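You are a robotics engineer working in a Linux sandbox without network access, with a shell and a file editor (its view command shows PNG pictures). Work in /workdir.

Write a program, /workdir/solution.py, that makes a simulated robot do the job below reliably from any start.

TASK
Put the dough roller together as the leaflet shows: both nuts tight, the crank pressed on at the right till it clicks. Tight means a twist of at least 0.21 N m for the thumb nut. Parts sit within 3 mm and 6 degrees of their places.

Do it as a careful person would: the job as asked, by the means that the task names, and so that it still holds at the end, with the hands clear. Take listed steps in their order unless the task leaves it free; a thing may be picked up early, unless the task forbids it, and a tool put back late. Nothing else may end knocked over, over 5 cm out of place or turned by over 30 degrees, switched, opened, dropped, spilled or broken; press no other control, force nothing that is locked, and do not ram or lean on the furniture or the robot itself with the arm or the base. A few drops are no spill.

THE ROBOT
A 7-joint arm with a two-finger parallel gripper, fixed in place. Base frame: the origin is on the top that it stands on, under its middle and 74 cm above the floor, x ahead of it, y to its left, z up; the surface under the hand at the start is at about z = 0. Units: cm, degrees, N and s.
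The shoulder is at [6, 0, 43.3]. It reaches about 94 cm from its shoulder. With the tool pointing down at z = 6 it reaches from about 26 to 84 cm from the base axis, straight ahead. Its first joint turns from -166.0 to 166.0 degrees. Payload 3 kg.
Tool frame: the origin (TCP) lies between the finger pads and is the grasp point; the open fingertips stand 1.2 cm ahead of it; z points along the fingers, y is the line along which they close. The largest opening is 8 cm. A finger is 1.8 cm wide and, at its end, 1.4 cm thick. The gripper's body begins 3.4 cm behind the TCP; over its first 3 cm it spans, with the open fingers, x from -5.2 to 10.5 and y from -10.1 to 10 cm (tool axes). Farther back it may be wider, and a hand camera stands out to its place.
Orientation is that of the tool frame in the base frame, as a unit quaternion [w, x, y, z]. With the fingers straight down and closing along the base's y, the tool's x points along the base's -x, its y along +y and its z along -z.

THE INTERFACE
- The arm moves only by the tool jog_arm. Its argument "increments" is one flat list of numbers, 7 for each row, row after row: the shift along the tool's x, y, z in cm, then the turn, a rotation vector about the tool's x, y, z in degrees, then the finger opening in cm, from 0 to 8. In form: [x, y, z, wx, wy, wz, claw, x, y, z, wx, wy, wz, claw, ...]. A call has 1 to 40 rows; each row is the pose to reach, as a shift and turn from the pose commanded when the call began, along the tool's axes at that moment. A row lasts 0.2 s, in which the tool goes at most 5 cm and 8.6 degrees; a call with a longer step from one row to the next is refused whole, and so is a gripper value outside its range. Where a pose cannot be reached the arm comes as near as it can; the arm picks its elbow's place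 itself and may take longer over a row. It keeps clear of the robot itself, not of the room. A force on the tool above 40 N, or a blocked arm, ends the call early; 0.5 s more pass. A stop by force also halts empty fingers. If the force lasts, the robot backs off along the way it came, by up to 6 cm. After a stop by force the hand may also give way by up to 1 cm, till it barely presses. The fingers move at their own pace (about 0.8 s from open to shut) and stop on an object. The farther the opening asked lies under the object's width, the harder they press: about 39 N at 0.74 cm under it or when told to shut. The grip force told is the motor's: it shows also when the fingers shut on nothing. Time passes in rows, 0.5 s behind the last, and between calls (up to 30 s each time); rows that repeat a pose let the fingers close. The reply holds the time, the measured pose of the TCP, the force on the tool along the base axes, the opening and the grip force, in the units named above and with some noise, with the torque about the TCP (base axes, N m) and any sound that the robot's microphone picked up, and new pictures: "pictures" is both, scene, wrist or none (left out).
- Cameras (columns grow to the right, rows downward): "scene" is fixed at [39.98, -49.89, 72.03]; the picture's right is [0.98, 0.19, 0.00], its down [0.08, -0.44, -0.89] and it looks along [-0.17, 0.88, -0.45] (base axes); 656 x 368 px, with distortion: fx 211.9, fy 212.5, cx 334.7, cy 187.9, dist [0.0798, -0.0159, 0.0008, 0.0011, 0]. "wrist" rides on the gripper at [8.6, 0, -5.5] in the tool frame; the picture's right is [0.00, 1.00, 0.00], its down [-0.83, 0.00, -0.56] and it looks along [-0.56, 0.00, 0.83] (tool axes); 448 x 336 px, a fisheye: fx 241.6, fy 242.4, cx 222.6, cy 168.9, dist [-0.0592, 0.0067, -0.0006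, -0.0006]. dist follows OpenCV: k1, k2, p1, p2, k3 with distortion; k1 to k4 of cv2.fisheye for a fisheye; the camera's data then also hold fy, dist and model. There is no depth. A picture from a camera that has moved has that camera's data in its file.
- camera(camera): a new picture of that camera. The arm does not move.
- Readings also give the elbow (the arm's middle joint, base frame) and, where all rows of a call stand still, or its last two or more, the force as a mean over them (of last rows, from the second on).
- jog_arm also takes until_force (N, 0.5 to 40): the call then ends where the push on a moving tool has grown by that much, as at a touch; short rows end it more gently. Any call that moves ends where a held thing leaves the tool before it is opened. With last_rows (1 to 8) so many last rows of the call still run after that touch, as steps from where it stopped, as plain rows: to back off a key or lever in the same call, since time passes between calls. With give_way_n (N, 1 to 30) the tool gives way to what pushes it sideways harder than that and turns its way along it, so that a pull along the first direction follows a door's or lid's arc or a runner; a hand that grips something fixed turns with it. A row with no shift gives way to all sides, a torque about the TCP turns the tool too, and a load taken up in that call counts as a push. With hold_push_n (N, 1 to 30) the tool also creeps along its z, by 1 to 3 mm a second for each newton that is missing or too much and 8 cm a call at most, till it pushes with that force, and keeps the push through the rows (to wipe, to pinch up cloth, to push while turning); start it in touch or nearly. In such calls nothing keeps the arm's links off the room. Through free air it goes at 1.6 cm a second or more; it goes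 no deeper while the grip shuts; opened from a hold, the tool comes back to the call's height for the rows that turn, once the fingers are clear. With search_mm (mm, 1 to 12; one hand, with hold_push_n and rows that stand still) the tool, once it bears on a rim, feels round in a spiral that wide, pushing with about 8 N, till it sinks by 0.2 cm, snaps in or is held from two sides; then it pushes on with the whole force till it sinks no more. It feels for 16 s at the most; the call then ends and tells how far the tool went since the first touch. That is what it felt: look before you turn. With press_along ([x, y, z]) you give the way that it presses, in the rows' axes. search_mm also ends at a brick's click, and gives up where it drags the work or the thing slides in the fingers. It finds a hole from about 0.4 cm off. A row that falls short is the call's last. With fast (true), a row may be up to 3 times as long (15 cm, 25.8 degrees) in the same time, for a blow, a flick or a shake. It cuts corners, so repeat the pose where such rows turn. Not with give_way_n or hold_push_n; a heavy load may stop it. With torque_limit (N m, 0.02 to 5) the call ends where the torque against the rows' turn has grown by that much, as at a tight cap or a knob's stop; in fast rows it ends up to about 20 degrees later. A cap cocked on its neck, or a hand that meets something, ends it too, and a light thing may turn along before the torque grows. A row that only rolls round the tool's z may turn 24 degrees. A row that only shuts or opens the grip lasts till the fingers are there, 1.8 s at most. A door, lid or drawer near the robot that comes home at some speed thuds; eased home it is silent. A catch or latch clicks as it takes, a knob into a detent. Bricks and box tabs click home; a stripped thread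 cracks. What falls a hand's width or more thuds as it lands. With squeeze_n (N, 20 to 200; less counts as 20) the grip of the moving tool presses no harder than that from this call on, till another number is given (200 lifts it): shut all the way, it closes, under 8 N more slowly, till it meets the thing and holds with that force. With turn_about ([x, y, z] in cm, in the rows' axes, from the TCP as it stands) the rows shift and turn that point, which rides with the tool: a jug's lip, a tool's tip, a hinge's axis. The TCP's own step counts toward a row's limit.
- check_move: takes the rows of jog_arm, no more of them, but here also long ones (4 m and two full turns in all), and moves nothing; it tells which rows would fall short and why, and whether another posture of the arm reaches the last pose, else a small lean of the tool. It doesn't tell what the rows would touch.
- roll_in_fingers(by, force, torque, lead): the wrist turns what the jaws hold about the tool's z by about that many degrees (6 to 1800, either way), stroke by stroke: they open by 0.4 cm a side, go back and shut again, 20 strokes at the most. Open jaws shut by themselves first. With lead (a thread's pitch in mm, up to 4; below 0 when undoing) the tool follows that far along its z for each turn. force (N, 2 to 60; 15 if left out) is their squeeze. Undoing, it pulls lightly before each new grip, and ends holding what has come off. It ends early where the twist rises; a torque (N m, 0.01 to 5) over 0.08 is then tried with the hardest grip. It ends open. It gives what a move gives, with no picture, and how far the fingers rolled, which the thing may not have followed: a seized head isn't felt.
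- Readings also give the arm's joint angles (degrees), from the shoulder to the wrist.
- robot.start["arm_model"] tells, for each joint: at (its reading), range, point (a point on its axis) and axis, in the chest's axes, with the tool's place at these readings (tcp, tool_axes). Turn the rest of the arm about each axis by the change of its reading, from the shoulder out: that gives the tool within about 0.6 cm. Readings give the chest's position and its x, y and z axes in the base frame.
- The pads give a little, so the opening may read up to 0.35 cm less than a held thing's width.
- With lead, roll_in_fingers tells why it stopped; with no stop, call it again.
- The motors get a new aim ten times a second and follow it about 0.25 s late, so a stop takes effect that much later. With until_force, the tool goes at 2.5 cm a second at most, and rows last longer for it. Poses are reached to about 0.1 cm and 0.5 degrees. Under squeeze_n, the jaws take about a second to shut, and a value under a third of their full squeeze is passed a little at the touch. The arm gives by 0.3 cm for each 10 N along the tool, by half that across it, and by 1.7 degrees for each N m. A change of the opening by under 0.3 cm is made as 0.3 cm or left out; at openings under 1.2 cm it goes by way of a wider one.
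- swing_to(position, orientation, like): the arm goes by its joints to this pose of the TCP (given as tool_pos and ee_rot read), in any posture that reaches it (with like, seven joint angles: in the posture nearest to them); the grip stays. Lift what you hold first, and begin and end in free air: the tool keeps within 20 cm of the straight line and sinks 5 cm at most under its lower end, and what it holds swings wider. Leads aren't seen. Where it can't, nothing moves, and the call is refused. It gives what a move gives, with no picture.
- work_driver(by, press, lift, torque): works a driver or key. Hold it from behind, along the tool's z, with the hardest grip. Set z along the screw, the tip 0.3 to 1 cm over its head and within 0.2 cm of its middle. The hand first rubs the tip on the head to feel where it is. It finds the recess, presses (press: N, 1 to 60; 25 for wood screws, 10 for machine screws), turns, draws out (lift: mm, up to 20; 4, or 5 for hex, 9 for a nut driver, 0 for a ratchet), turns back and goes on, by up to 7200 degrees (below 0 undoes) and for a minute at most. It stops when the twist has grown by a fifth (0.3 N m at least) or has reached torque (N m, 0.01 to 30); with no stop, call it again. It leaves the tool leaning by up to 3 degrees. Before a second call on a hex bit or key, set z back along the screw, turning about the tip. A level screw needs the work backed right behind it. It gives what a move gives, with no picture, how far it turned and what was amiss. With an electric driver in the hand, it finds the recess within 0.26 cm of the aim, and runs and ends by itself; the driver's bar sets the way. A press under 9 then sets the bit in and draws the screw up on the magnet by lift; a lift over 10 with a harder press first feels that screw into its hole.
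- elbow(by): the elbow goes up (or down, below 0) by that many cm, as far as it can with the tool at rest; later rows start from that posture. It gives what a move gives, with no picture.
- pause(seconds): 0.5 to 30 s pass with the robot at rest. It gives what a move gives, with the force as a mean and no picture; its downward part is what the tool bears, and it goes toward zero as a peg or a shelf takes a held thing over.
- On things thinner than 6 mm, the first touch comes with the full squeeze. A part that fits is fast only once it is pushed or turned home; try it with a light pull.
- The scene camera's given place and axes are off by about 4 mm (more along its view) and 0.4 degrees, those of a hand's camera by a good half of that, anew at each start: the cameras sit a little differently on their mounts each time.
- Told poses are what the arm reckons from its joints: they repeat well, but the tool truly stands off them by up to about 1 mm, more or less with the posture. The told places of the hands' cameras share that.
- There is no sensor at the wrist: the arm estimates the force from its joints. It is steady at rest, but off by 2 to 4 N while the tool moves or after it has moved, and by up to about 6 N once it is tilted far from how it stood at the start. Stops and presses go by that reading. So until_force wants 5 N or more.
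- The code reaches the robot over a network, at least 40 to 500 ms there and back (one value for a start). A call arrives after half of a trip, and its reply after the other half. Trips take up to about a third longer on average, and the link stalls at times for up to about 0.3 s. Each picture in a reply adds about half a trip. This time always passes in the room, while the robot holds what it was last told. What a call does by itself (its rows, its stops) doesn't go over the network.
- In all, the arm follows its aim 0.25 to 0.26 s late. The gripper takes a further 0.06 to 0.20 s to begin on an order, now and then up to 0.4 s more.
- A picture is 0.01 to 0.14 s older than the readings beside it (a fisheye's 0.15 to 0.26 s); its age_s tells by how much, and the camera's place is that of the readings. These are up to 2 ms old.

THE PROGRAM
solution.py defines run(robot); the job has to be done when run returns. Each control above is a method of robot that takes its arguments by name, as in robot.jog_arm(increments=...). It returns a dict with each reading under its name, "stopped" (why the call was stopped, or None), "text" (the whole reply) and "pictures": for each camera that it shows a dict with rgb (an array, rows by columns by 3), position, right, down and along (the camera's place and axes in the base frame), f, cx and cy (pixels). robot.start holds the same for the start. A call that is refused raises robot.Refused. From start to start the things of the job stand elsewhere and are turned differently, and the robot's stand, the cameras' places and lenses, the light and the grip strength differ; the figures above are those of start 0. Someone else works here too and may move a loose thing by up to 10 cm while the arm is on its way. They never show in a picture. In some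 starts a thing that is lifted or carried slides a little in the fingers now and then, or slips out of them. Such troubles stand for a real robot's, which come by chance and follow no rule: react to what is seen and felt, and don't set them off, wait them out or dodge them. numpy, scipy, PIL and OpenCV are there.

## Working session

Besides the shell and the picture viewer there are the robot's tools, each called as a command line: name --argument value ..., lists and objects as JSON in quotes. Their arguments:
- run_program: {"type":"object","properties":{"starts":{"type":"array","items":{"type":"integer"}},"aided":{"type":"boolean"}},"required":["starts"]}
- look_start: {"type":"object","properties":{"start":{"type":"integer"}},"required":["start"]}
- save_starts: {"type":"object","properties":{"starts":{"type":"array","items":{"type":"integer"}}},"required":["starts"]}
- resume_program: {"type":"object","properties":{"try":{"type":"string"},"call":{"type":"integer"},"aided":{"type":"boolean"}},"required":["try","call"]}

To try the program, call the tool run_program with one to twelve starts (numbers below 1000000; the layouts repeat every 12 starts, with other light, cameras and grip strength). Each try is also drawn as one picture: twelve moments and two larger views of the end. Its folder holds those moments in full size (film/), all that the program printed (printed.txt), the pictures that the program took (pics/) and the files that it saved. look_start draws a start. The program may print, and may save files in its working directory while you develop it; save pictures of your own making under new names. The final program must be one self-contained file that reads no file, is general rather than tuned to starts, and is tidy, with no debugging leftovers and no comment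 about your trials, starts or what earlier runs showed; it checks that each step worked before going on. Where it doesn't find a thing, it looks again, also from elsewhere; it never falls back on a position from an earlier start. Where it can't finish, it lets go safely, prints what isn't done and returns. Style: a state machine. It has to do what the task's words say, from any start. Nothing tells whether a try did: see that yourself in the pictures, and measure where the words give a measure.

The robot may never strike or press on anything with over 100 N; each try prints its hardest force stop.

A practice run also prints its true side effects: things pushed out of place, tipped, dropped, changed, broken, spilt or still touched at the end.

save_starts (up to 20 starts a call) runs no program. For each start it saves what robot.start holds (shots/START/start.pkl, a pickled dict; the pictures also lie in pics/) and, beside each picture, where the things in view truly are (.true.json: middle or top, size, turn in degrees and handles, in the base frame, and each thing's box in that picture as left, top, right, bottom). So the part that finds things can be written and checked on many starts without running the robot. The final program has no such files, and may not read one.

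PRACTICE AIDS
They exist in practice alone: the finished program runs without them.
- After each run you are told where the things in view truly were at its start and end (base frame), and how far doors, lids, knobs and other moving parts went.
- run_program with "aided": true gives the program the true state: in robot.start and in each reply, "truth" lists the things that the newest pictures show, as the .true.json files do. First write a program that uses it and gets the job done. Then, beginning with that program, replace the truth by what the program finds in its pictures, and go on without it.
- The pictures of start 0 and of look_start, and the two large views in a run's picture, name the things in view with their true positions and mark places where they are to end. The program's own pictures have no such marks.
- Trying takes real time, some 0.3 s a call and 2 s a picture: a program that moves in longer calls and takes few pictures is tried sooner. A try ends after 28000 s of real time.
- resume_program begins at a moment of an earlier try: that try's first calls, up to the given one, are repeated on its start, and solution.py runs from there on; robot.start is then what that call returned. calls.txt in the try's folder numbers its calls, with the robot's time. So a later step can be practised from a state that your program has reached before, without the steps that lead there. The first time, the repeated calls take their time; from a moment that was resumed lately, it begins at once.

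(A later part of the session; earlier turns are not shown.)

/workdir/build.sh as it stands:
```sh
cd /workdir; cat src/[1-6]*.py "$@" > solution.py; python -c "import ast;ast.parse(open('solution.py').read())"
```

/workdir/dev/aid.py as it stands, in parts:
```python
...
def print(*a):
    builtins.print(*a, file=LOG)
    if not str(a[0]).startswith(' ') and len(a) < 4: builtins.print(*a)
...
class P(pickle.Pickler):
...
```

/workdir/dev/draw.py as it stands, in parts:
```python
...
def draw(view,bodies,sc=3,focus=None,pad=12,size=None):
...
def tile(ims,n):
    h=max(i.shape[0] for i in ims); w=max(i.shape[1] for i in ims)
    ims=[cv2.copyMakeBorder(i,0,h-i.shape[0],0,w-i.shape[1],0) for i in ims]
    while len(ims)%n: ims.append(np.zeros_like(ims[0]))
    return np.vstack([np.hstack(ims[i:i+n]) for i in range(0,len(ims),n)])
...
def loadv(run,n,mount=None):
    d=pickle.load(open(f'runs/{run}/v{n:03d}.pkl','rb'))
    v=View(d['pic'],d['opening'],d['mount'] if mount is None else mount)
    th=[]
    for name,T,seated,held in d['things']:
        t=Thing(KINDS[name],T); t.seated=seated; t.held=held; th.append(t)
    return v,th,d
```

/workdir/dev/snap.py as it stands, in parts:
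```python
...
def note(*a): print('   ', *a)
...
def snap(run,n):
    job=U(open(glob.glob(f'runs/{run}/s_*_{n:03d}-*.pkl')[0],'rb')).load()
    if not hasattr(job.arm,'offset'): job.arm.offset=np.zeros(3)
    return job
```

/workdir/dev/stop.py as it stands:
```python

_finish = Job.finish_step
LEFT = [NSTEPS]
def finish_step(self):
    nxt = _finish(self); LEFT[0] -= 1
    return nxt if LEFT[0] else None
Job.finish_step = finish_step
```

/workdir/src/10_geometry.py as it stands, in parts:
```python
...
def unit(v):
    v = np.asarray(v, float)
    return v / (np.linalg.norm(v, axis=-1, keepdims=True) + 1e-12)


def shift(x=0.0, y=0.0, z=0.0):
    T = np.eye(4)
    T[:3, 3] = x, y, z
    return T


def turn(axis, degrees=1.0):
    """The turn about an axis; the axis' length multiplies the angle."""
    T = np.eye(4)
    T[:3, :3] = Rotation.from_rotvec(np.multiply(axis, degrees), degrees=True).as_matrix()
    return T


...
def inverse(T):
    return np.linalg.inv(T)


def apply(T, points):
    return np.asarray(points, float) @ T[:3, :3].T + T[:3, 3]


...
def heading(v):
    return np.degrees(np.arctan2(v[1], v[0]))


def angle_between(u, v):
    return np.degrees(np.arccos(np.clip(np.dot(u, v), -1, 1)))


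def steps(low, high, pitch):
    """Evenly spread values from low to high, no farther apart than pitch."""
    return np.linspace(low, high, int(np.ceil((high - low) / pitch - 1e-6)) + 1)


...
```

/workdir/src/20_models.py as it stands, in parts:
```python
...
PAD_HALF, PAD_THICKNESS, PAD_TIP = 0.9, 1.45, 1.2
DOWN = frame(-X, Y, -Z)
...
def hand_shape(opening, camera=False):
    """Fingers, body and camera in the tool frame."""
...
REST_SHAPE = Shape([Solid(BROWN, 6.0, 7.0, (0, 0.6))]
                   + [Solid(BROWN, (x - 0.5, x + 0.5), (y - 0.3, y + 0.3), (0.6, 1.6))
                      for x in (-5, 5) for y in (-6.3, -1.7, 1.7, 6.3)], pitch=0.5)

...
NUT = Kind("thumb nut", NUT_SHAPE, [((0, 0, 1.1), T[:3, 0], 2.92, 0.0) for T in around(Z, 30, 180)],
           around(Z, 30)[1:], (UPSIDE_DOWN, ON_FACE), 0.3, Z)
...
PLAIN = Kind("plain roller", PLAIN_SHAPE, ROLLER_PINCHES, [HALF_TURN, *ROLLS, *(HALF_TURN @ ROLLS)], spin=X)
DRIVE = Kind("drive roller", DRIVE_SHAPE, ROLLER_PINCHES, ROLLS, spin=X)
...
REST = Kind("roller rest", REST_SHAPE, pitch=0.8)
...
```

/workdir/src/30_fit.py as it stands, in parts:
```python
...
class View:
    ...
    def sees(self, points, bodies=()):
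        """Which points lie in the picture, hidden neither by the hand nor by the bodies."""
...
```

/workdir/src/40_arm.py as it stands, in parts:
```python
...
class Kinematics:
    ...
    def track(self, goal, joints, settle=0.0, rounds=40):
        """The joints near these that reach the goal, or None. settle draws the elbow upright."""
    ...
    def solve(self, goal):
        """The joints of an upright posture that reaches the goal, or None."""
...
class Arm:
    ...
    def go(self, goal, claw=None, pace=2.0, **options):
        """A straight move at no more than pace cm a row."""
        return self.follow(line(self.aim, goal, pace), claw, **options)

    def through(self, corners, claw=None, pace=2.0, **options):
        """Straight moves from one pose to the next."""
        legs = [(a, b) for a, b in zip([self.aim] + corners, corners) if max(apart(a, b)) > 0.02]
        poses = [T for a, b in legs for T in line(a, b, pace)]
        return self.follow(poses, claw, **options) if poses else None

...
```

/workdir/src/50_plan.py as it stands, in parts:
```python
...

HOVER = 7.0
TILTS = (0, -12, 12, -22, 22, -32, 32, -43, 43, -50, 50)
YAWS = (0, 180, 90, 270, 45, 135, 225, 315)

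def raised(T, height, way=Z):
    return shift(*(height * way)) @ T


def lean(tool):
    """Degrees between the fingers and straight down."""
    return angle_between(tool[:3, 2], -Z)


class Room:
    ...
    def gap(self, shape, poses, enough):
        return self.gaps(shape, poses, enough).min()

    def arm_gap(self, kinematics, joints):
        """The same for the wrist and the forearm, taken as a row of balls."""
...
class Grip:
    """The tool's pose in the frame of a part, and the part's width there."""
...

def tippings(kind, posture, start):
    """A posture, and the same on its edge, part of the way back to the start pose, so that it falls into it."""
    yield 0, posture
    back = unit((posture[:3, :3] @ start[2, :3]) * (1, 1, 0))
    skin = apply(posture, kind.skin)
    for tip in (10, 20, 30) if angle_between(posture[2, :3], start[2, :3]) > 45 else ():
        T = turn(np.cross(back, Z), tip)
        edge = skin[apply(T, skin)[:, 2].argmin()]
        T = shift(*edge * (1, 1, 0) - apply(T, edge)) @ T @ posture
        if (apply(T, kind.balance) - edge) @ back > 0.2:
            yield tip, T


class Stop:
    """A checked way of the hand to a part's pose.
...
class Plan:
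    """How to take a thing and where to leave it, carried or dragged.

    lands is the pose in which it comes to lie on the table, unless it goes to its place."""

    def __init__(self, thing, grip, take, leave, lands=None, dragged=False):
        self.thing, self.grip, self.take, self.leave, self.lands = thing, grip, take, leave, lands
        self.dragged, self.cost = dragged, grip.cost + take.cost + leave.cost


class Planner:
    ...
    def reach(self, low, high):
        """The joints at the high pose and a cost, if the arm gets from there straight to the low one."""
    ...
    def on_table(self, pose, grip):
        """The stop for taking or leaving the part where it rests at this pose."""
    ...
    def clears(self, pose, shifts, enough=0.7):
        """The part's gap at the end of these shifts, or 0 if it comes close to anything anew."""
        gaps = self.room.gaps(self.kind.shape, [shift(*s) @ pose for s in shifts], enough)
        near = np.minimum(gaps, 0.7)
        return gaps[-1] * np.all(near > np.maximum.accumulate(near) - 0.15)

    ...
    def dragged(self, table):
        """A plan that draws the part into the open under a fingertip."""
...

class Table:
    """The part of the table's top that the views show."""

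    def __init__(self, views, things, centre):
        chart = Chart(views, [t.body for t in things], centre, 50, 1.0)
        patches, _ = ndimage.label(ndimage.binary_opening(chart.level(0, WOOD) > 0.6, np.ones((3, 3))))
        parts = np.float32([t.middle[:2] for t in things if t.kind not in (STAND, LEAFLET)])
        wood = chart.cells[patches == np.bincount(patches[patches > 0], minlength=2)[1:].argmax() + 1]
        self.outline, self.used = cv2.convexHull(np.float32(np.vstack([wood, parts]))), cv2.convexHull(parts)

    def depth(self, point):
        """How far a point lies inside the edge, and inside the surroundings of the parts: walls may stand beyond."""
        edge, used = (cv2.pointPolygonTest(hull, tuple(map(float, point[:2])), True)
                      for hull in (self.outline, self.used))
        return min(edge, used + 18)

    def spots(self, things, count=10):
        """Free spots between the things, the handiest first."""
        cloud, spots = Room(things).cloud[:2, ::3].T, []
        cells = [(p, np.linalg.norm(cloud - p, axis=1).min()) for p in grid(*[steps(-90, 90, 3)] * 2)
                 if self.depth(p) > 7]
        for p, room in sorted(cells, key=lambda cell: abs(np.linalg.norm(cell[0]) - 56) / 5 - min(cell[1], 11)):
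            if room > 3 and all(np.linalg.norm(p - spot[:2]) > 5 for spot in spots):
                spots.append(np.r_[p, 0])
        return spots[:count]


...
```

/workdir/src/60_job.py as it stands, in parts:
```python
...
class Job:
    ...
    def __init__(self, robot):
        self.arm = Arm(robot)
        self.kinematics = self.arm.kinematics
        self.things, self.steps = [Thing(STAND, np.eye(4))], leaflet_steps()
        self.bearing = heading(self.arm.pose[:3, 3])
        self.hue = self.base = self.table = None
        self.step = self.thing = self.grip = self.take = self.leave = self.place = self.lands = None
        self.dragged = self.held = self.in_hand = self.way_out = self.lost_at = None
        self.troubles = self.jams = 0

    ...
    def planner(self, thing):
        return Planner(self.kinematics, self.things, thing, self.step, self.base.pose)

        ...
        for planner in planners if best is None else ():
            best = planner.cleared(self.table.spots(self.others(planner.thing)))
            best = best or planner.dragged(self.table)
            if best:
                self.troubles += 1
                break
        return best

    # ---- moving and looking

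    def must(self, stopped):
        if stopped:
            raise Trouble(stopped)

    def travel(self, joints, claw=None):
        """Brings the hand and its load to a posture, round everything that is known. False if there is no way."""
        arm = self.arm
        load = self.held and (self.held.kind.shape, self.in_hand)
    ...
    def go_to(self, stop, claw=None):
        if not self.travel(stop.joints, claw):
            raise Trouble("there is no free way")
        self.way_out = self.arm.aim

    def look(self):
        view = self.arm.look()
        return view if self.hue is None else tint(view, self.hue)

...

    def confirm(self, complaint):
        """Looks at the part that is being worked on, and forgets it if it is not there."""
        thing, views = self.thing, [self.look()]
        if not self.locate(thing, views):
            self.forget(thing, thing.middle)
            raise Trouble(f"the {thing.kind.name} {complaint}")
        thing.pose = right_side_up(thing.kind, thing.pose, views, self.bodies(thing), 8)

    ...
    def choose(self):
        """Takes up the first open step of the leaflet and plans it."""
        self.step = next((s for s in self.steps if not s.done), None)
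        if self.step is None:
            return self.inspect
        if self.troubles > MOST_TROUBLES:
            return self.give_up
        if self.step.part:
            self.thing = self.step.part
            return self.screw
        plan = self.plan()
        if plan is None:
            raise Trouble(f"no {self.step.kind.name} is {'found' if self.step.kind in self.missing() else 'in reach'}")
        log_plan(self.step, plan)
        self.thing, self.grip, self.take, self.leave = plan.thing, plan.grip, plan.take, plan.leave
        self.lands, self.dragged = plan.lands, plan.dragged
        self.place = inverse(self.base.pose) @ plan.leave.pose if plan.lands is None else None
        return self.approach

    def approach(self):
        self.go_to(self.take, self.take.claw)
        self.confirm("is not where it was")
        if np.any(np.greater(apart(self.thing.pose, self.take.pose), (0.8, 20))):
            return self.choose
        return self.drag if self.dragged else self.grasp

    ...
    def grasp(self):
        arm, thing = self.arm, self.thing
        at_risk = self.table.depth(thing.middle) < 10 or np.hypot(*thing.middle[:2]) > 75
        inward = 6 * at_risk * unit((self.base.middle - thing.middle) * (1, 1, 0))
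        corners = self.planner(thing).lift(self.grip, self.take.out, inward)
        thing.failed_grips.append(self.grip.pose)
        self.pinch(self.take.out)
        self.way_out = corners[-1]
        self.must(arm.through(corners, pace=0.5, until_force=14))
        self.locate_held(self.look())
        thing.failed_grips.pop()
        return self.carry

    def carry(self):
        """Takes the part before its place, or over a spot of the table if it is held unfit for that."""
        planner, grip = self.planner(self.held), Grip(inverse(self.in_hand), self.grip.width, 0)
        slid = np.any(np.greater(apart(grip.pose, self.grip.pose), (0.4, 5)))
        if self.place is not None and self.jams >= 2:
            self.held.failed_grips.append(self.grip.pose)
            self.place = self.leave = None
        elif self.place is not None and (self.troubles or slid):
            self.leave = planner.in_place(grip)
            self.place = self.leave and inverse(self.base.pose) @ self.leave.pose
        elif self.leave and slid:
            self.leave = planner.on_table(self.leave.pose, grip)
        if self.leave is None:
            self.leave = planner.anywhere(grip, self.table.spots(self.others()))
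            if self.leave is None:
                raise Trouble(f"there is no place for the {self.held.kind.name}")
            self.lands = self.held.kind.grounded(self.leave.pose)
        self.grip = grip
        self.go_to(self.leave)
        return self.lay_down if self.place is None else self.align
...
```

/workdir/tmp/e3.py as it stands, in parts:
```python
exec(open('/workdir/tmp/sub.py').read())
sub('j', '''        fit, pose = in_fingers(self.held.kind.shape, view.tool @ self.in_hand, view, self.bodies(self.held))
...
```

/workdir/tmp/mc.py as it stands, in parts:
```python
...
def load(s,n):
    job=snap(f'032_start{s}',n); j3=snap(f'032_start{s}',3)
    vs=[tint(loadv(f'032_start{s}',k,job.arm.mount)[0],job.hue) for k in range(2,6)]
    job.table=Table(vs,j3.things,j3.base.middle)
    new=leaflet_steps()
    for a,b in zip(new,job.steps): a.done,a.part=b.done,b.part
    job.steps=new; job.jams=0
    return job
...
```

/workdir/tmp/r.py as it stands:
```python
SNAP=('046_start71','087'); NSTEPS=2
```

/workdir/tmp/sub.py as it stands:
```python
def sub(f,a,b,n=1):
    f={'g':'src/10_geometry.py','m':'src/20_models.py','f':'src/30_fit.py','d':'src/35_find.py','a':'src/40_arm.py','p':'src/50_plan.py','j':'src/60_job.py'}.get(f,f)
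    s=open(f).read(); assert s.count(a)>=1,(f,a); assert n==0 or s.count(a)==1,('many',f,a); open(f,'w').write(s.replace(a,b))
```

```bash
cd /workdir && python - <<'EOF'
import json,glob
for f in sorted(glob.glob('shots/*/pics/*.true.json'))[:30]:
    d=json.load(open(f))
    things = d if isinstance(d,list) else d.get('things',d)
    for t in things:
        if 'rest' in json.dumps(t): print(f,t)
EOF
grep -E "^(71|51) " runs/048_start85/moves.txt runs/048_start91/moves.txt | cut -c1-600; cat tmp/ms.py; cat res.sh; ls runs/048_start92/s_* | tail -32; grep -E "^(Trouble|[a-z].* (fin|STG|DRAG))|found thumb|locate thumb" runs/041_start50/log.txt | tail -32 | cut -c1-150
```

```text
shots/1/pics/000_scene.true.json {'name': 'roller rest', 'centre': [32.4, -15.6, 0.8], 'size': [12.0, 14.0, 1.6], 'yaw': -40.0, 'tilt': 0, 'foot_top_z': [0.0, 1.6], 'box': [184, 253, 251, 315]}
shots/1/pics/000_wrist.true.json {'name': 'roller rest', 'centre': [32.4, -15.6, 0.8], 'size': [12.0, 14.0, 1.6], 'yaw': -40.0, 'tilt': 0, 'foot_top_z': [0.0, 1.6], 'box': [229, 4, 327, 98]}
shots/3/pics/000_scene.true.json {'name': 'roller rest', 'centre': [24.7, -10.5, 0.8], 'size': [12.0, 14.0, 1.6], 'yaw': -52.0, 'tilt': 0, 'foot_top_z': [0.0, 1.6], 'box': [125, 227, 194, 275]}
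shots/3/pics/000_wrist.true.json {'name': 'roller rest', 'centre': [24.7, -10.5, 0.8], 'size': [12.0, 14.0, 1.6], 'yaw': -52.0, 'tilt': 0, 'foot_top_z': [0.0, 1.6], 'box': [332, 14, 414, 116]}
runs/048_start85/moves.txt:51 t=115.7 jog_arm {} [ 44.07 -45.75   4.17] F [ 2.  -0.4 -2.1] T [ 0.22 -0.15  0.2 ] w 2.37 0.0  
runs/048_start85/moves.txt:71 t=168.7 jog_arm {'hold_push_n': 6, 'search_mm': 4, 'press_along': [-0.003063699161929392, -0.0032555550781363206, 0.9999900075043645]} [ 33.68 -33.51   6.89] F [-2.2  2.8  0.8] T [-0.33 -0.24 -0.11] w 1.76 27.9  stopped in row 10: the force on the tool passed its limit at 40 N (the readings are from after the stop); the commanded pose is now the measured one
runs/048_start91/moves.txt:51 t=122.7 jog_arm {'hold_push_n': 6, 'search_mm': 4, 'press_along': [-0.20429635422969558, -0.0027303522154357857, 0.9789052787809626]} [ 45.67 -40.86   6.81] F [-0.6 -1.6 -0.1] T [ 0.15 -0.01  0.04] w 1.76 36.2  stopped in row 10: the force on the tool passed its limit at 40 N (the readings are from after the stop); the commanded pose is now the measured one
runs/048_start91/moves.txt:71 t=176.6 jog_arm {'until_force': 7} [ 33.59 -30.13   7.4 ] F [-0.9 -3.5  0.4] T [ 0.24 -0.05  0.38] w 1.73 36.6  
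import glob,sys
for f in sorted(glob.glob('src/[1-5]*.py')): exec(open(f).read())
exec(open('dev/draw.py').read())
sc=float(sys.argv[1]); n=int(sys.argv[2]); ims=[]
for a in sys.argv[3:]:
    run,k=a.split(':'); v,th,d=loadv(run if '_' in run else '032_start'+run,int(k.rstrip('rh')))
    ims.append(draw(v,[] if k.endswith('r') else [t.body for t,e in zip(th,d['things']) if e[3] or not k.endswith('h')],sc))
cv2.imwrite('tmp/a.png',tile(ims,n))
# res.sh RUN SNAP NSTEPS [extra files]: build for a resume, print the call number
cd /workdir; echo "SNAP=('$1','$2'); NSTEPS=$3" > tmp/r.py; r=$1; n=$2; shift; shift; shift
sh build.sh dev/aid.py tmp/r.py dev/stop.py "$@"
f=$(ls runs/$r/s_*_$n-*.pkl); t=$(basename $f | cut -d_ -f2); echo $f; grep -m2 -E "(^| |=)$t" runs/$r/calls.txt | cut -c1-100
runs/048_start92/s_608.3_109-align.pkl
runs/048_start92/s_610.3_110-insert.pkl
runs/048_start92/s_622.4_111-withdraw.pkl
runs/048_start92/s_624.7_112-verify.pkl
runs/048_start92/s_625.5_113-finish_step.pkl
runs/048_start92/s_625.5_114-choose.pkl
runs/048_start92/s_625.5_115-approach.pkl
runs/048_start92/s_635.0_116-grasp.pkl
runs/048_start92/s_644.1_117-carry.pkl
runs/048_start92/s_649.2_118-align.pkl
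runs/048_start92/s_65.9_003-choose.pkl
runs/048_start92/s_65.9_004-approach.pkl
runs/048_start92/s_651.1_119-insert.pkl
runs/048_start92/s_654.9_120-withdraw.pkl
runs/048_start92/s_657.0_121-verify.pkl
runs/048_start92/s_657.7_122-screw.pkl
runs/048_start92/s_80.2_005-grasp.pkl
runs/048_start92/s_842.4_123-tighten.pkl
runs/048_start92/s_853.4_124-finish_step.pkl
runs/048_start92/s_853.4_125-choose.pkl
runs/048_start92/s_853.4_126-approach.pkl
runs/048_start92/s_870.8_127-recover.pkl
runs/048_start92/s_872.7_128-search.pkl
runs/048_start92/s_88.8_006-carry.pkl
runs/048_start92/s_913.5_129-choose.pkl
runs/048_start92/s_913.5_130-recover.pkl
runs/048_start92/s_944.3_131-search.pkl
runs/048_start92/s_95.1_007-align.pkl
runs/048_start92/s_96.9_008-insert.pkl
runs/048_start92/s_961.4_132-choose.pkl
runs/048_start92/s_961.4_133-recover.pkl
runs/048_start92/s_992.2_134-search.pkl
left top block fin r72 w 5.8 [ 0.   -0.    1.74] lean 32 cam+1 short 0.0 cost 1.0 0.3 0.4
tie bar DRAG [-5.2  3. ] r87 w 0.0 [0.54 0.14 1.86] lean 28 cam+0 short None cost 0.0 0.0 0.0
Trouble in 'drag': the fingers did not meet the tie bar as they should
    locate thumb nut sup 0.94 seen 23 [-0.02 -0.06  0.    0.    0.   -0.  ] match 0.90
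    locate thumb nut sup 0.96 seen 18 [ 0.02 -0.04  0.    0.    0.   -0.  ] match 0.89
tie bar DRAG [-7.79  4.5 ] r87 w 0.0 [0.3  0.08 1.96] lean 15 cam+0 short None cost 0.0 0.5 0.0
tie bar DRAG [ 0. -3.] r78 w 0.0 [0. 0. 2.] lean 0 cam+0 short None cost 0.0 0.0 0.0
tie bar fin r80 w 2.2 [0.   0.   1.45] lean 0 cam+0 short 0.0 cost 0.5 0.6 0.1
right thumb nut fin r83 w 2.92 [-0.    0.    1.61] lean 12 cam+1 short 0.0 cost 0.5 0.0 0.0
    locate thumb nut sup 0.01 seen 53 [ 0.01  0.   -0.   -0.    0.   -0.  ] match 0.00
Trouble in 'approach': the thumb nut is not where it was
    locate thumb nut sup 0.96 seen 18 [ 0.03 -0.01  0.    0.    0.   -0.  ] match 0.89
    locate thumb nut sup 0.96 seen 18 [ 0.01 -0.   -0.    0.    0.   -0.  ] match 0.89
right thumb nut fin r88 w 2.92 [-0.    0.    1.74] lean 32 cam-1 short 0.0 cost 0.9 0.6 0.0
    locate thumb nut sup 0.87 seen 62 [-0.05  0.04  0.   -0.   -0.    0.  ] match 0.77
Trouble in 'choose': no thumb nut is in reach
    locate thumb nut sup 0.82 seen 7 [ 0.01  0.03 -0.    0.   -0.    0.39] match 0.74
Trouble in 'choose': no thumb nut is in reach
    locate thumb nut sup 0.88 seen 7 [-0.02 -0.01 -0.    0.   -0.    0.22] match 0.73
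Trouble in 'choose': no thumb nut is in reach
    locate thumb nut sup 0.81 seen 10 [-0.   -0.   -0.    0.   -0.    0.43] match 0.72
Trouble in 'choose': no thumb nut is in reach
    locate thumb nut sup 0.78 seen 10 [-0.05 -0.04 -0.    0.   -0.    0.46] match 0.69
Trouble in 'choose': no thumb nut is in reach
    locate thumb nut sup 0.81 seen 10 [ 0.01  0.03 -0.    0.   -0.    0.5 ] match 0.75
Trouble in 'choose': no thumb nut is in reach
    locate thumb nut sup 0.84 seen 7 [-0.    0.01 -0.    0.   -0.    0.33] match 0.74
Trouble in 'choose': no thumb nut is in reach
    locate thumb nut sup 0.85 seen 11 [-0.01 -0.02 -0.    0.   -0.    0.56] match 0.74
Trouble in 'choose': no thumb nut is in reach
    locate thumb nut sup 0.76 seen 12 [-0.01 -0.01 -0.    0.   -0.    0.43] match 0.72
Trouble in 'choose': no thumb nut is in reach
```

```bash
cd /workdir && cat dev/snap.py; cat tmp/p2.py; cat dev/draw.py; cat dev/stop.py; python - <<'EOF'
import pickle,glob,numpy as np
f=sorted(glob.glob('runs/041_start50/v*.pkl'))[-1]
d=pickle.load(open(f,'rb'))
print([(t[0],t[1][:3,3].round(1), t[1][2,:3].round(1)) for t in d['things'] if 'nut' in t[0] or 'rest' in t[0]])
for r in sorted(glob.glob('runs/048_*')+glob.glob('runs/045_*')):
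    d=pickle.load(open(sorted(glob.glob(r+'/v*.pkl'))[-1],'rb'))
    print(r,[(t[1][:2,3].round(1), round(np.degrees(np.arctan2(t[1][1,0],t[1][0,0])))) for t in d['things'] if 'rest' in t[0]])
EOF
```

```text
import glob,sys,time,json,os
src=''.join(open(f).read() for f in sorted(glob.glob('src/[1-6]*.py')))
exec(compile(src,'<sol>','exec'))
exec(open('dev/draw.py').read())
np.set_printoptions(precision=2,suppress=True,linewidth=170)
def note(*a): print('   ', *a)
def log(what, name, fit, match=None): print('   ', what, name, 'sup %.2f seen %.0f' % (fit.support, fit.seen), fit.step, '' if match is None else 'match %.2f' % match)
def log_plan(st, p):
    t = p.thing
    print(st.name, 'fin' if p.lands is None else 'STG askew %.0f>%.0f to %s'%(t.kind.askew(t.pose),t.kind.askew(p.lands),p.lands[:2,3].round()) if not p.dragged else 'DRAG %s'%(p.lands-t.pose)[:2,3], 'r%.0f' % np.hypot(*t.middle[:2]), 'w', p.grip.width, p.grip.pose[:3, 3], 'lean %.0f cam%+d' % (lean(t.pose @ p.grip.pose), np.sign((t.pose @ p.grip.pose)[2, 0].round(2))), 'short', p.leave and p.leave.short,'out',p.take.out, 'cost %.1f %.1f %.1f' % (p.grip.cost, p.take.cost, p.leave.cost if p.leave else 0))
class U(pickle.Unpickler):
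    def persistent_load(self, n): return None if n == 'robot' else globals()[n[6:]] if n.startswith('class ') else KINDS[n]
def snap(run,n):
    job=U(open(glob.glob(f'runs/{run}/s_*_{n:03d}-*.pkl')[0],'rb')).load()
    if not hasattr(job.arm,'offset'): job.arm.offset=np.zeros(3)
    return job
exec(open('dev/snap.py').read())
job=snap(sys.argv[1],int(sys.argv[2])); job.step=next(s for s in job.steps if not s.done); print(job.step.name)
t=min((t for t in job.things if t.kind is job.step.kind and not t.seated),key=lambda t:np.linalg.norm(t.middle-job.base.middle))
t.pose=t.kind.levelled(t.pose)
print(inverse(job.base.pose)@t.pose); P=job.planner(t)
gs=P.grips(t.pose); print(len(gs))
import collections; C=collections.Counter()
itself=Room([t])
for g in gs:
    tool=t.pose@g.pose; shut=hand_shape(g.width+.3,True)
    r='self' if height_of(shut,tool)<.1 or itself.gap(shut,[tool],.1)<.1 else 'room' if P.room.gap(hand_shape(g.width+1,True),[tool],.35)<.35 else 'ik' if job.kinematics.solve(tool) is None else 'ok' if P.on_table(t.pose,g) else 'way'
    C[g.width,r]+=1
print(C); print([round(P.clears(t.pose,steps(0,7,1.2)[:,None]*Z),2)], P.room.gaps(t.kind.shape,[raised(t.pose,h) for h in steps(0,7,1.2)],2))
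p=job.plan_for([t]); p and log_plan(job.step,p)
import pickle
def q2T(p,q):
    T=shift(*p); T[:3,:3]=Rotation.from_quat([q[1],q[2],q[3],q[0]]).as_matrix(); return T
def loadview(f,mount=None,opening=8.):
    p=pickle.load(open(f,'rb')); return View(p,q2T(p['tool_pos'],p['ee_rot']),opening,mount)
def planar(x,y,yaw,z=0): return shift(x,y,z)@turn(Z,yaw)
def draw(view,bodies,sc=3,focus=None,pad=12,size=None):
    im=view.rgb[...,::-1]
    im=(255*np.clip(im/np.percentile(im,99),0,1)**.75).astype(np.uint8)
    es=[Edges(view,s,T,bodies[:i]+bodies[i+1:],2) for i,(s,T) in enumerate(bodies)]
    x0=y0=0
    if focus is not None and len(es[focus].pixels):
        px=es[focus].pixels; x0,y0=np.maximum(px.min(0)-pad,0).astype(int); x1,y1=(px.max(0)+pad).astype(int); im=im[y0:y1,x0:x1]
    if size: sc=min(size[0]/im.shape[1],size[1]/im.shape[0])
    im=cv2.resize(im,None,fx=sc,fy=sc,interpolation=cv2.INTER_CUBIC)
    for e in es:
        for p,c in zip(e.pixels,e.contrast):
            cv2.circle(im,(int(((p[0]-x0+.5)*sc-.5)*16),int(((p[1]-y0+.5)*sc-.5)*16)),14,(0,255,0) if c else (255,0,255),-1,cv2.LINE_AA,4)
    return im
def tile(ims,n):
    h=max(i.shape[0] for i in ims); w=max(i.shape[1] for i in ims)
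    ims=[cv2.copyMakeBorder(i,0,h-i.shape[0],0,w-i.shape[1],0) for i in ims]
    while len(ims)%n: ims.append(np.zeros_like(ims[0]))
    return np.vstack([np.hstack(ims[i:i+n]) for i in range(0,len(ims),n)])
def survey(i):
    import glob
    d=pickle.load(open(sorted(glob.glob(f'runs/00[89]_start{i}/survey.pkl'))[0],'rb'))
    vs=[View(p,8.,np.eye(4)) for p in d['views']]
    return d,vs
def truth_bodies(things):
    out=[]
    for t in things:
        n=t['name']; x,y,z=t['centre']; a=t['yaw']
        if n=='plain roller': T=planar(x,y,a+90,2.33)
        elif n=='drive roller': T=planar(x,y,a+90,2.33)@shift(-1.0)
        elif n=='roller crank': T=planar(x,y,a-90,1.09)@shift(-2.46,-2.75)
        else: T=planar(x,y,a)
        out.append((n,T))
    return out
LEAF={0:(43.2,43.5,4),3:(60.5,-13,-49),4:(61.4,-10,-43),5:(59.8,33.9,7),7:(65,-19.5,-36),8:(61,-11,-48),9:(7.5,60.8,46),10:(61.6,-13.8,-43),11:(49.9,32.2,2),1:(66.6,-17.2,-49),2:(67.2,-24.7,-47),6:(69.8,-22.8,-34)}
KN={'roller base':BASE,'bearing block':BLOCK,'plain roller':PLAIN,'drive roller':DRIVE,'dough shelf':SHELF,'top block':TOP,'tie bar':BAR,'thumb nut':NUT,'roller crank':CRANK,'roller rest':REST,'roller leaflet':LEAFLET}
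def truth_things(things,layout=None):
    out=[Thing(KN[n],T) for n,T in truth_bodies(things) if n!='roller leaflet']
    if layout is not None: out.append(Thing(LEAFLET,planar(*LEAF[layout])@shift(0,-10.3,0)@turn(X,54)))
    return out
KINDS={k.name:k for k in (BASE,BLOCK,PLAIN,DRIVE,SHELF,TOP,BAR,NUT,CRANK,REST,LEAFLET,STAND)}
def loadv(run,n,mount=None):
    d=pickle.load(open(f'runs/{run}/v{n:03d}.pkl','rb'))
    v=View(d['pic'],d['opening'],d['mount'] if mount is None else mount)
    th=[]
    for name,T,seated,held in d['things']:
        t=Thing(KINDS[name],T); t.seated=seated; t.held=held; th.append(t)
    return v,th,d

_finish = Job.finish_step
LEFT = [NSTEPS]
def finish_step(self):
    nxt = _finish(self); LEFT[0] -= 1
    return nxt if LEFT[0] else None
Job.finish_step = finish_step
[('thumb nut', array([ 46.4, -41.3,  11.3]), array([0., 0., 1.])), ('roller rest', array([28.2, -9.1,  0. ]), array([-0.,  0.,  1.])), ('thumb nut', array([ 69.4, -60.5,   1.6]), array([ 1. , -0. , -0.1]))]
runs/045_start58 [(array([ 26.9, -10. ]), -60)]
runs/045_start59 [(array([28.4, 11.2]), 2)]
runs/045_start60 [(array([23.3, 21. ]), 162)]
runs/045_start61 [(array([ 32.4, -15.6]), -40)]
runs/045_start62 [(array([28.2, -9.1]), -59)]
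runs/045_start63 [(array([ 24.6, -10.5]), -53)]
runs/045_start64 [(array([28.9, -7.8]), -38)]
runs/045_start65 [(array([24.7, 10.1]), -10)]
runs/045_start66 [(array([28.6, -9. ]), 123)]
runs/045_start67 [(array([26.2, -8.8]), 151)]
runs/045_start68 [(array([26.3, -9.6]), -72)]
runs/045_start69 [(array([ 5.2, 30.5]), 54)]
runs/048_start82 [(array([ 27.1, -10.1]), -60)]
runs/048_start83 [(array([28.3, 11.2]), 3)]
runs/048_start84 [(array([23.2, 20.9]), -18)]
runs/048_start85 [(array([ 32.4, -15.6]), -40)]
runs/048_start86 [(array([28.1, -9.1]), -60)]
runs/048_start87 [(array([ 24.5, -10.6]), -52)]
runs/048_start88 [(array([28.8, -7.8]), -38)]
runs/048_start89 [(array([24.9, 10.2]), -10)]
runs/048_start90 [(array([28.7, -8.8]), -57)]
runs/048_start91 [(array([26.1, -8.9]), 151)]
runs/048_start92 [(array([26.4, -9.6]), -72)]
runs/048_start93 [(array([ 5.2, 30.5]), 54)]
```

```bash
cd /workdir && cat > tmp/rest1.py <<'EOF'
exec(open('dev/snap.py').read())
best=[]
for r in ['048_start92','048_start84','048_start83','048_start93']:
    last=loadv(r,len(glob.glob(f'runs/{r}/v*.pkl')))[1]; rest=[t for t in last if t.kind is REST][0]
    c=[]
    for n in range(1,len(glob.glob(f'runs/{r}/v*.pkl'))+1):
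        v,th,d=loadv(r,n)
        if sum(t.seated for t in th if t.kind in (PLAIN,DRIVE))<2 and not any(t.held and t.kind is DRIVE for t in th): continue
        s=v.sees(apply(rest.pose,REST.skin)).mean()
        if s>.6: c.append((np.linalg.norm(v.eye-rest.middle),n,v))
    c.sort(key=lambda e:e[0]); print(r,[(round(a),n) for a,n,_ in c[:4]])
    best+= [draw(v,[rest.body],focus=0,size=(480,400)) for _,n,v in c[:2]]
cv2.imwrite('tmp/a.png',tile(best,4))
EOF
python tmp/rest1.py
```

```text
048_start92 [(15, 56), (32, 66), (34, 67), (34, 65)]
048_start84 [(14, 56), (24, 110), (25, 106), (25, 105)]
048_start83 [(16, 40), (29, 83), (29, 82), (32, 80)]
048_start93 [(13, 40), (29, 71), (29, 70), (31, 55)]
```

View /workdir/tmp/a.png

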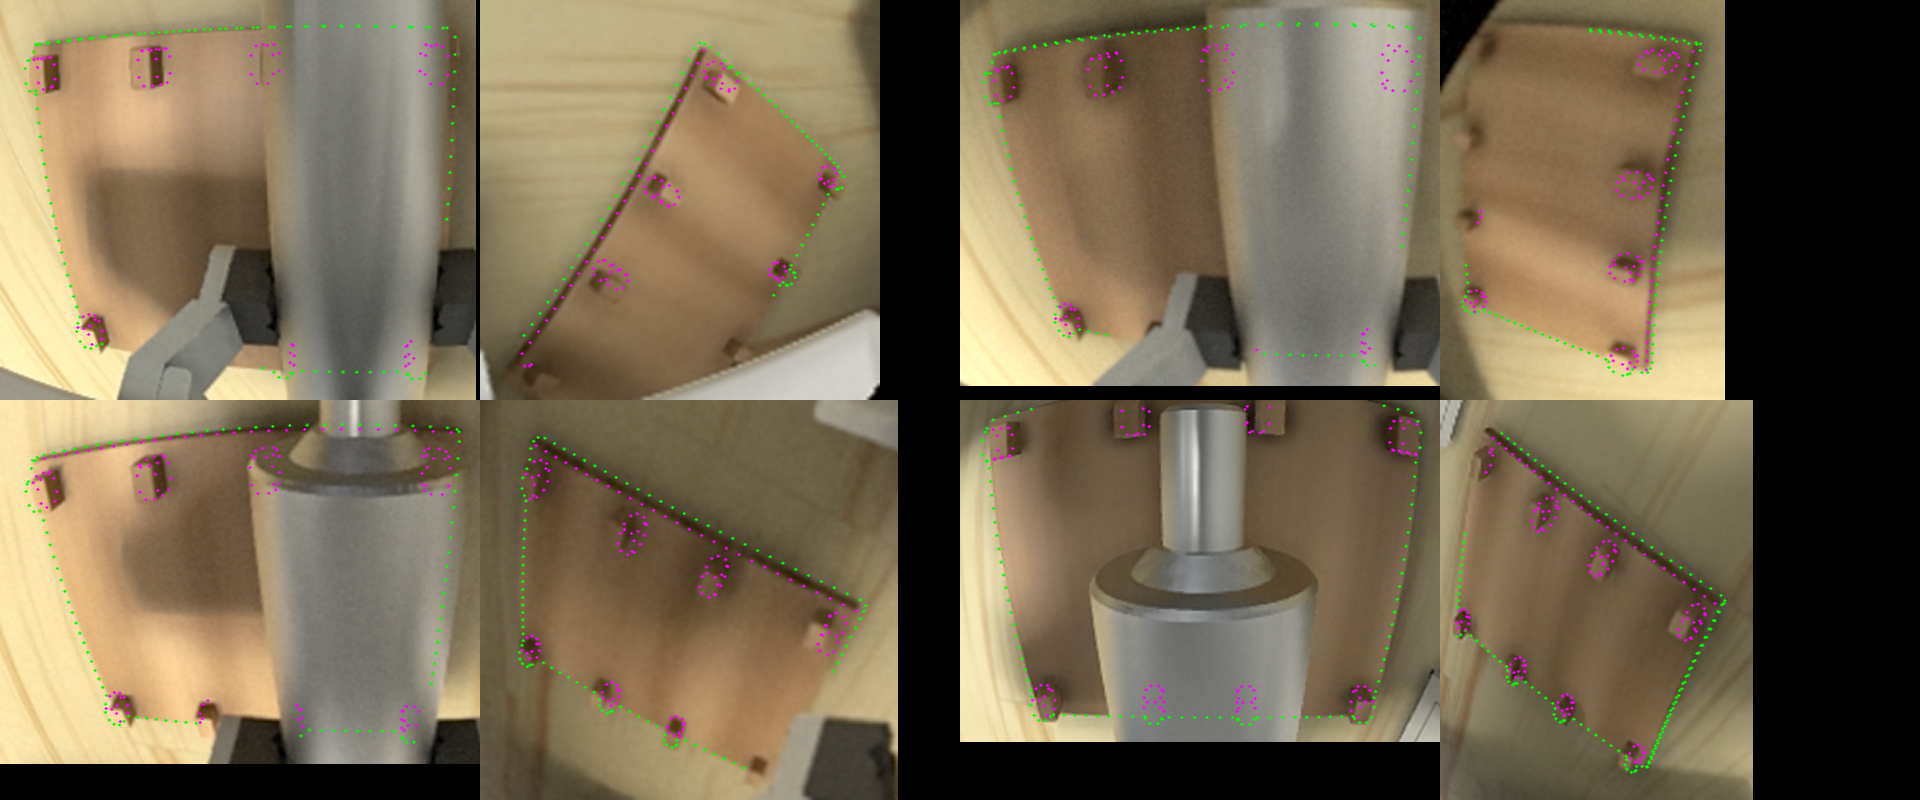

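```bash
cd /workdir && cp -r src src_048 && cat > tmp/e4.py <<'EOF'
exec(open('/workdir/tmp/sub.py').read())
sub('m', '''for x in (-5, 5) for y in (-6.3, -1.7, 1.7, 6.3)], pitch=0.5)''', '''for x in (-5, 5) for y in (-6.4, -1.9, 1.9, 6.4)], pitch=0.5)''')
sub('p', '''def tippings(kind, posture, start):''', '''def rake_grips():
    """The grips on the roller rest, by two lugs at a corner, in which its board sticks out ahead of the fingers."""
    for tilt, twin, side in itertools.product((46, 38, 28, 15), REST.twins, (-1, 1)):
        height = 0.8 + apply(turn(Y, -tilt), (PAD_HALF, 0, PAD_TIP))[2]
        yield Grip(twin @ shift(5.1, side * 4.15, height) @ turn(Y, tilt) @ DOWN, 5.1, 0.0)


def tippings(kind, posture, start):''')
sub('p', '''    """How to take a thing and where to leave it, carried or dragged.

    lands is the pose in which it comes to lie on the table, unless it goes to its place."""

    def __init__(self, thing, grip, take, leave, lands=None, dragged=False):
        self.thing, self.grip, self.take, self.leave, self.lands = thing, grip, take, leave, lands
        self.dragged, self.cost = dragged, grip.cost + take.cost + leave.cost
''', '''    """How to take a thing and where to leave it, carried or dragged.

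    lands is the pose in which it comes to lie on the table, unless it goes to its place. raked is a far part
    that is to be swept in with the thing on the way."""

    def __init__(self, thing, grip, take, leave, lands=None, dragged=False, raked=None):
        self.thing, self.grip, self.take, self.leave, self.lands = thing, grip, take, leave, lands
        self.dragged, self.raked, self.cost = dragged, raked, grip.cost + take.cost + leave.cost
''')
sub('p', '''

class Table:''', '''
    def sweep(self, grip, table):
        """The stop from which the held roller rest sweeps the part in most directly with its side, and that stroke."""
        pose, middle, hand = self.thing.pose, self.thing.middle * (1, 1, 0), hand_shape(grip.width, True)
        end, side = np.sign(grip.pose[:2, 3])
        for swerve, overlap in itertools.product((30, 45, 57, 66, 73, 79), (3.0, 1.3)):
            way = turn(Z, heading(self.kinematics.shoulder - middle) + end * side * swerve)[:3, 0]
            behind = ((apply(pose, self.kind.skin) - middle) @ way).min() - RUN_UP
            board = (shift(*middle + behind * way) @ turn(Z, heading(side * way) - 90)
                     @ shift(end * (REST_SHAPE.high[0] - overlap), -side * REST_SHAPE.high[1], 0.35))
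            shifts = steps(0, STROKE + RUN_UP, 1.0)[:, None] * way
            boards = [raised(board, h) for h in steps(0, 3, 1.0)] + [shift(*s) @ board for s in shifts]
            tools = [T @ grip.pose for T in boards]
            joints, cost = self.reach(tools[0], tools[3])
            if (joints is not None and self.kinematics.track(tools[-1], joints) is not None
                    and min(self.room.gap(REST_SHAPE, boards, 1), self.room.gap(hand, tools, 1)) >= 1
                    and self.clears(pose, shifts) > 0.6 and table.depth(middle + shifts[-1]) > 4):
                return Stop(board, 3 * Z, joints, grip.width, cost), way
        return None


class Table:''')
sub('p', '''HOVER = 7.0
''', '''HOVER = 7.0
HANDY, RUN_UP, STROKE = 80.0, 1.2, 6.0  # for raking: near enough to the shoulder, the way to the part, the way with it
''')
sub('j', '''        self.dragged = self.held = self.in_hand''', '''        self.dragged = self.raked = self.held = self.in_hand''')
sub('j', '''    # ---- moving and looking
''', '''    def far(self, thing):
        return np.linalg.norm((thing.middle - self.kinematics.shoulder)[:2]) > HANDY

    def plan_raking(self):
        """A plan that borrows the empty roller rest to sweep in a part from beyond the fingers' reach."""
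        if not all(step.done for step in self.steps if step.kind is DRIVE):
            return None
        rests = [t for t in self.things if t.kind is REST]
        parts = [t for t in self.things if t.kind is self.step.kind and not t.seated and self.far(t)]
        for rest, part, grip in itertools.product(rests, parts, rake_grips()):
            stop = self.planner(rest).on_table(rest.pose, grip)
            if stop and self.planner(part).sweep(grip, self.table):
                self.troubles += 1
                return Plan(rest, grip, stop, stop, rest.pose, raked=part)
        return None

    # ---- moving and looking
''')
sub('j', '''    def confirm(self, complaint):
        """Looks at the part that is being worked on, and forgets it if it is not there."""
        thing, views = self.thing, [self.look()]
''', '''    def confirm(self, thing, complaint):
        """Looks at a lying thing, and forgets it if it is not there."""
        views = [self.look()]
''')
sub('j', '''self.confirm("''', '''self.confirm(self.thing, "''', 0)
sub('j', '''        plan = self.plan()
        if plan is None:
''', '''        plan = self.plan()
        if plan is None or (plan.dragged and self.troubles > 3):
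            plan = self.plan_raking() or plan
        if plan is None:
''')
sub('j', '''        self.lands, self.dragged = plan.lands, plan.dragged
''', '''        self.lands, self.dragged, self.raked = plan.lands, plan.dragged, plan.raked
''')
sub('j', '''        thing.failed_grips.pop()
        return self.carry
''', '''        thing.failed_grips.pop()
        return self.rake if self.raked else self.carry

    def rake(self):
        """Sweeps the far part in, stroke by stroke, with the side of the roller rest."""
        arm, part = self.arm, self.raked
        for _ in range(8):
            sweep = self.far(part) and self.planner(part).sweep(Grip(inverse(self.in_hand), arm.width, 0), self.table)
            if not sweep:
                break
            stop, way = sweep
            tool = stop.pose @ inverse(self.in_hand)
            self.go_to(stop)
            self.must(arm.go(tool, pace=0.3, until_force=8))
            self.way_out = raised(arm.aim, STROKE, way) @ np.eye(4)
            self.way_out = shift(*stop.out) @ raised(tool, STROKE, way)
            self.must(arm.through([raised(tool, STROKE + RUN_UP, way), raised(tool, STROKE, way)], pace=0.3, until_force=12))
            part.pose = raised(part.pose, STROKE, way)
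            note("swept", part.middle, way)
            self.confirm(part, "did not come along as it should")
        return self.carry
''')
sub('j', '''            self.way_out = raised(arm.aim, STROKE, way) @ np.eye(4)
''', '')
EOF
python tmp/e4.py; cat > tmp/rk.py <<'EOF'
exec(open('dev/snap.py').read())
job=snap('048_start92',129); job.raked=None
rest=[t for t in job.things if t.kind is REST][0]; nut=[t for t in job.things if t.kind is NUT and not t.seated][0]
print(job.kinematics.shoulder, nut.middle, np.linalg.norm((nut.middle-job.kinematics.shoulder)[:2]), job.table.depth(nut.middle))
for g in rake_grips():
    s=job.planner(rest).on_table(rest.pose,g); w=job.planner(nut).sweep(g,job.table)
    print(g.pose[:3,3], round(lean(g.pose)), s and (s.out,s.joints,s.cost), w and (w[1], angle_between(w[1],unit((job.kinematics.shoulder-nut.middle)*(1,1,0)))))
EOF
python tmp/rk.py
```

```text
[ 6.    0.01 43.29] [ 66.96 -68.83   0.8 ] 91.95438096274007 9.436932835721437
[ 5.1  -4.15  2.28] 46 (array([0., 0., 7.]), array([-52.41,  26.5 ,   2.36, 150.54,  19.47,  48.42,   2.76]), np.float64(0.06398208302750841)) None
[5.1  4.15 2.28] 46 None None
[-5.1   4.15  2.28] 46 None None
[-5.1  -4.15  2.28] 46 None None
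[ 5.1  -4.15  2.3 ] 38 (array([0., 0., 7.]), array([-50.78,  22.85,   2.93, 155.86,  21.61,  38.78,   2.51]), np.float64(0.485068610557577)) None
[5.1  4.15 2.3 ] 38 None (array([-0.91, -0.42,  0.  ]), np.float64(73.00000000000017))
[-5.1   4.15  2.3 ] 38 None None
[-5.1  -4.15  2.3 ] 38 None (array([-0.91, -0.42,  0.  ]), np.float64(73.00000000000017))
[ 5.1  -4.15  2.28] 28 (array([0., 0., 7.]), array([-48.92,  19.66,   4.71, 161.96,  25.78,  25.89,   1.59]), np.float64(0.7280937572743793)) None
[5.1  4.15 2.28] 28 (array([0., 0., 7.]), array([-36.9 ,  22.01,   5.38, 154.89,  33.27,  29.37,   7.33]), np.float64(0.4853241110099986)) (array([-0.86, -0.51,  0.  ]), np.float64(79.0000000000001))
[-5.1   4.15  2.28] 28 None None
[-5.1  -4.15  2.28] 28 None (array([-0.86, -0.51,  0.  ]), np.float64(79.0000000000001))
[ 5.1  -4.15  2.19] 15 (array([0., 0., 7.]), array([-57.5 ,  19.44,  16.11, 169.27,  23.  ,   5.47,   6.86]), np.float64(1.725241073343438)) None
[5.1  4.15 2.19] 15 (array([0., 0., 7.]), array([-40.34,  20.99,  13.83, 161.5 ,  32.59,  10.4 ,  12.05]), np.float64(0.43170520046568894)) None
[-5.1   4.15  2.19] 15 None None
[-5.1  -4.15  2.19] 15 None None
```

```bash
cd /workdir && cat >> tmp/rk.py <<'EOF'
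self=job.planner(nut); table=job.table
for grip in list(rake_grips())[:12]:
        if grip.pose[0,3]<0: continue
        pose, middle, hand = self.thing.pose, self.thing.middle * (1, 1, 0), hand_shape(grip.width, True)
        end, side = np.sign(grip.pose[:2, 3])
        s=pose
        tool=rest.pose@grip.pose; P=job.planner(rest)
        print('grip',end,side,round(lean(grip.pose)),'pick gap',P.room.gap(hand_shape(6.9,True),[tool],3), job.kinematics.solve(tool), job.kinematics.solve(raised(tool,7)), job.kinematics.solve(tool) is not None and P.room.arm_gap(job.kinematics,job.kinematics.solve(tool)))
        for swerve, overlap in itertools.product((66, 73, 79), (1.3,)):
            way = turn(Z, heading(self.kinematics.shoulder - middle) + end * side * swerve)[:3, 0]
            behind = ((apply(pose, self.kind.skin) - middle) @ way).min() - RUN_UP
            board = (shift(*middle + behind * way) @ turn(Z, heading(side * way) - 90)
                     @ shift(end * (REST_SHAPE.high[0] - overlap), -side * REST_SHAPE.high[1], 0.35))
            shifts = steps(0, STROKE + RUN_UP, 1.0)[:, None] * way
            boards = [raised(board, h) for h in steps(0, 3, 1.0)] + [shift(*s) @ board for s in shifts]
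            tools = [T @ grip.pose for T in boards]
            q=job.kinematics.solve(tools[3]); q0=job.kinematics.solve(tools[0])
            print('   ',swerve,'r %.1f'%np.hypot(*(tools[0][:2,3]-(6,0))),q,q0 is not None,self.reach(tools[0], tools[3])[1],round(self.room.gap(REST_SHAPE, boards, 1),1), round(self.room.gap(hand, tools, 1),1),self.clears(pose, shifts),round(table.depth(middle + shifts[-1]),1))
EOF
python tmp/rk.py | tail -24
```

```text
grip 1.0 -1.0 46 pick gap 2.418956514797621 [-54.76  40.67   4.44 144.32  19.28  40.4    1.55] [-52.41  26.5    2.36 150.54  19.47  48.42   2.76] 1.2364025
    66 r 85.7 [-59.7   91.25  12.84  35.57  43.69  21.47 103.49] False inf 1.0 -0.1 0.7 10.8
    73 r 84.6 [ -78.11   95.9    45.05   49.18  -36.97    8.01 -207.5 ] False inf 0.3 0.4 0.7 9.9
    79 r 83.7 [ -70.55   87.02   27.83   57.51  -13.47   -2.05 -207.5 ] True inf -0.3 -0.2 0.7 9.2
grip 1.0 1.0 46 pick gap -0.14308201329451364 [-44.54  42.01   5.97 138.2   28.13  43.96   4.86] [-41.78  28.78   3.39 144.2   28.35  51.25   6.66] -2.2351167
    66 r 85.7 [ -36.09   91.29  -15.86   36.2   -39.61   20.64 -104.49] False inf 1.0 1.0 0.7 11.2
    73 r 84.6 [ -30.     87.1   -27.48   51.15  -21.29    5.86 -116.24] True inf 1.0 1.0 0.7 10.3
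    79 r 83.7 [ -28.71   85.7   -26.61   58.02   -2.53   -2.37 -139.23] True inf 1.0 1.0 0.7 9.6
grip 1.0 -1.0 38 pick gap 3.0 [-54.75  38.12   6.22 149.67  20.89  29.51   1.43] [-50.78  22.85   2.93 155.86  21.61  38.78   2.51] 1.8000002
    66 r 85.7 None False inf 1.0 0.8 0.7 10.8
    73 r 84.6 [ -72.65   90.11   34.21   48.34  -24.44   15.06 -207.5 ] False inf 0.3 0.6 0.7 9.9
    79 r 83.7 [ -65.02   82.85   18.97   56.59   -3.43    7.07 -207.5 ] True 2.474151723212924 -0.3 -0.2 0.7 9.2
grip 1.0 1.0 38 pick gap 1.794483287852513 [-43.9   39.3    7.78 143.29  29.8   33.42   5.05] [-39.58  25.21   3.91 149.21  30.21  41.83   6.95] 0.47132063
    66 r 85.7 [ -37.44   96.46  -13.15   25.1   -21.11   29.76 -124.19] False inf 1.0 1.0 0.7 11.2
    73 r 84.6 [ -36.76   84.63  -12.97   48.45  -23.15   14.9  -127.9 ] True 1.1927129649385733 1.0 1.0 0.7 10.3
    79 r 83.7 [ -36.32   81.71  -13.68   56.17  -14.06    7.52 -141.17] True inf 1.0 1.0 0.7 9.6
grip 1.0 -1.0 28 pick gap 3.0 [-57.5   36.83  10.45 155.81  19.51  14.39   3.96] [-48.92  19.66   4.71 161.96  25.78  25.89   1.59] 1.8000002
    66 r 85.7 None False inf 1.0 1.0 0.7 10.8
    73 r 84.6 None False inf 0.3 0.6 0.7 9.9
    79 r 83.7 [ -56.88   81.99    5.87   49.83    9.1    22.   -207.5 ] True 2.494544814519358 -0.3 -0.2 0.7 9.2
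grip 1.0 1.0 28 pick gap 3.0 [-45.86  37.68  12.41 149.15  28.95  18.73   7.75] [-36.9   22.01   5.38 154.89  33.27  29.37   7.33] 1.8000002
    66 r 85.7 None False inf 1.0 1.0 0.7 11.2
    73 r 84.6 [ -40.29   87.45   -4.58   38.57  -15.04   29.42 -142.45] False inf 1.0 1.0 0.7 10.3
    79 r 83.7 [ -40.82   81.95   -4.66   49.74  -11.31   22.13 -151.4 ] True 0.490804115898652 1.0 1.0 0.7 9.6
```

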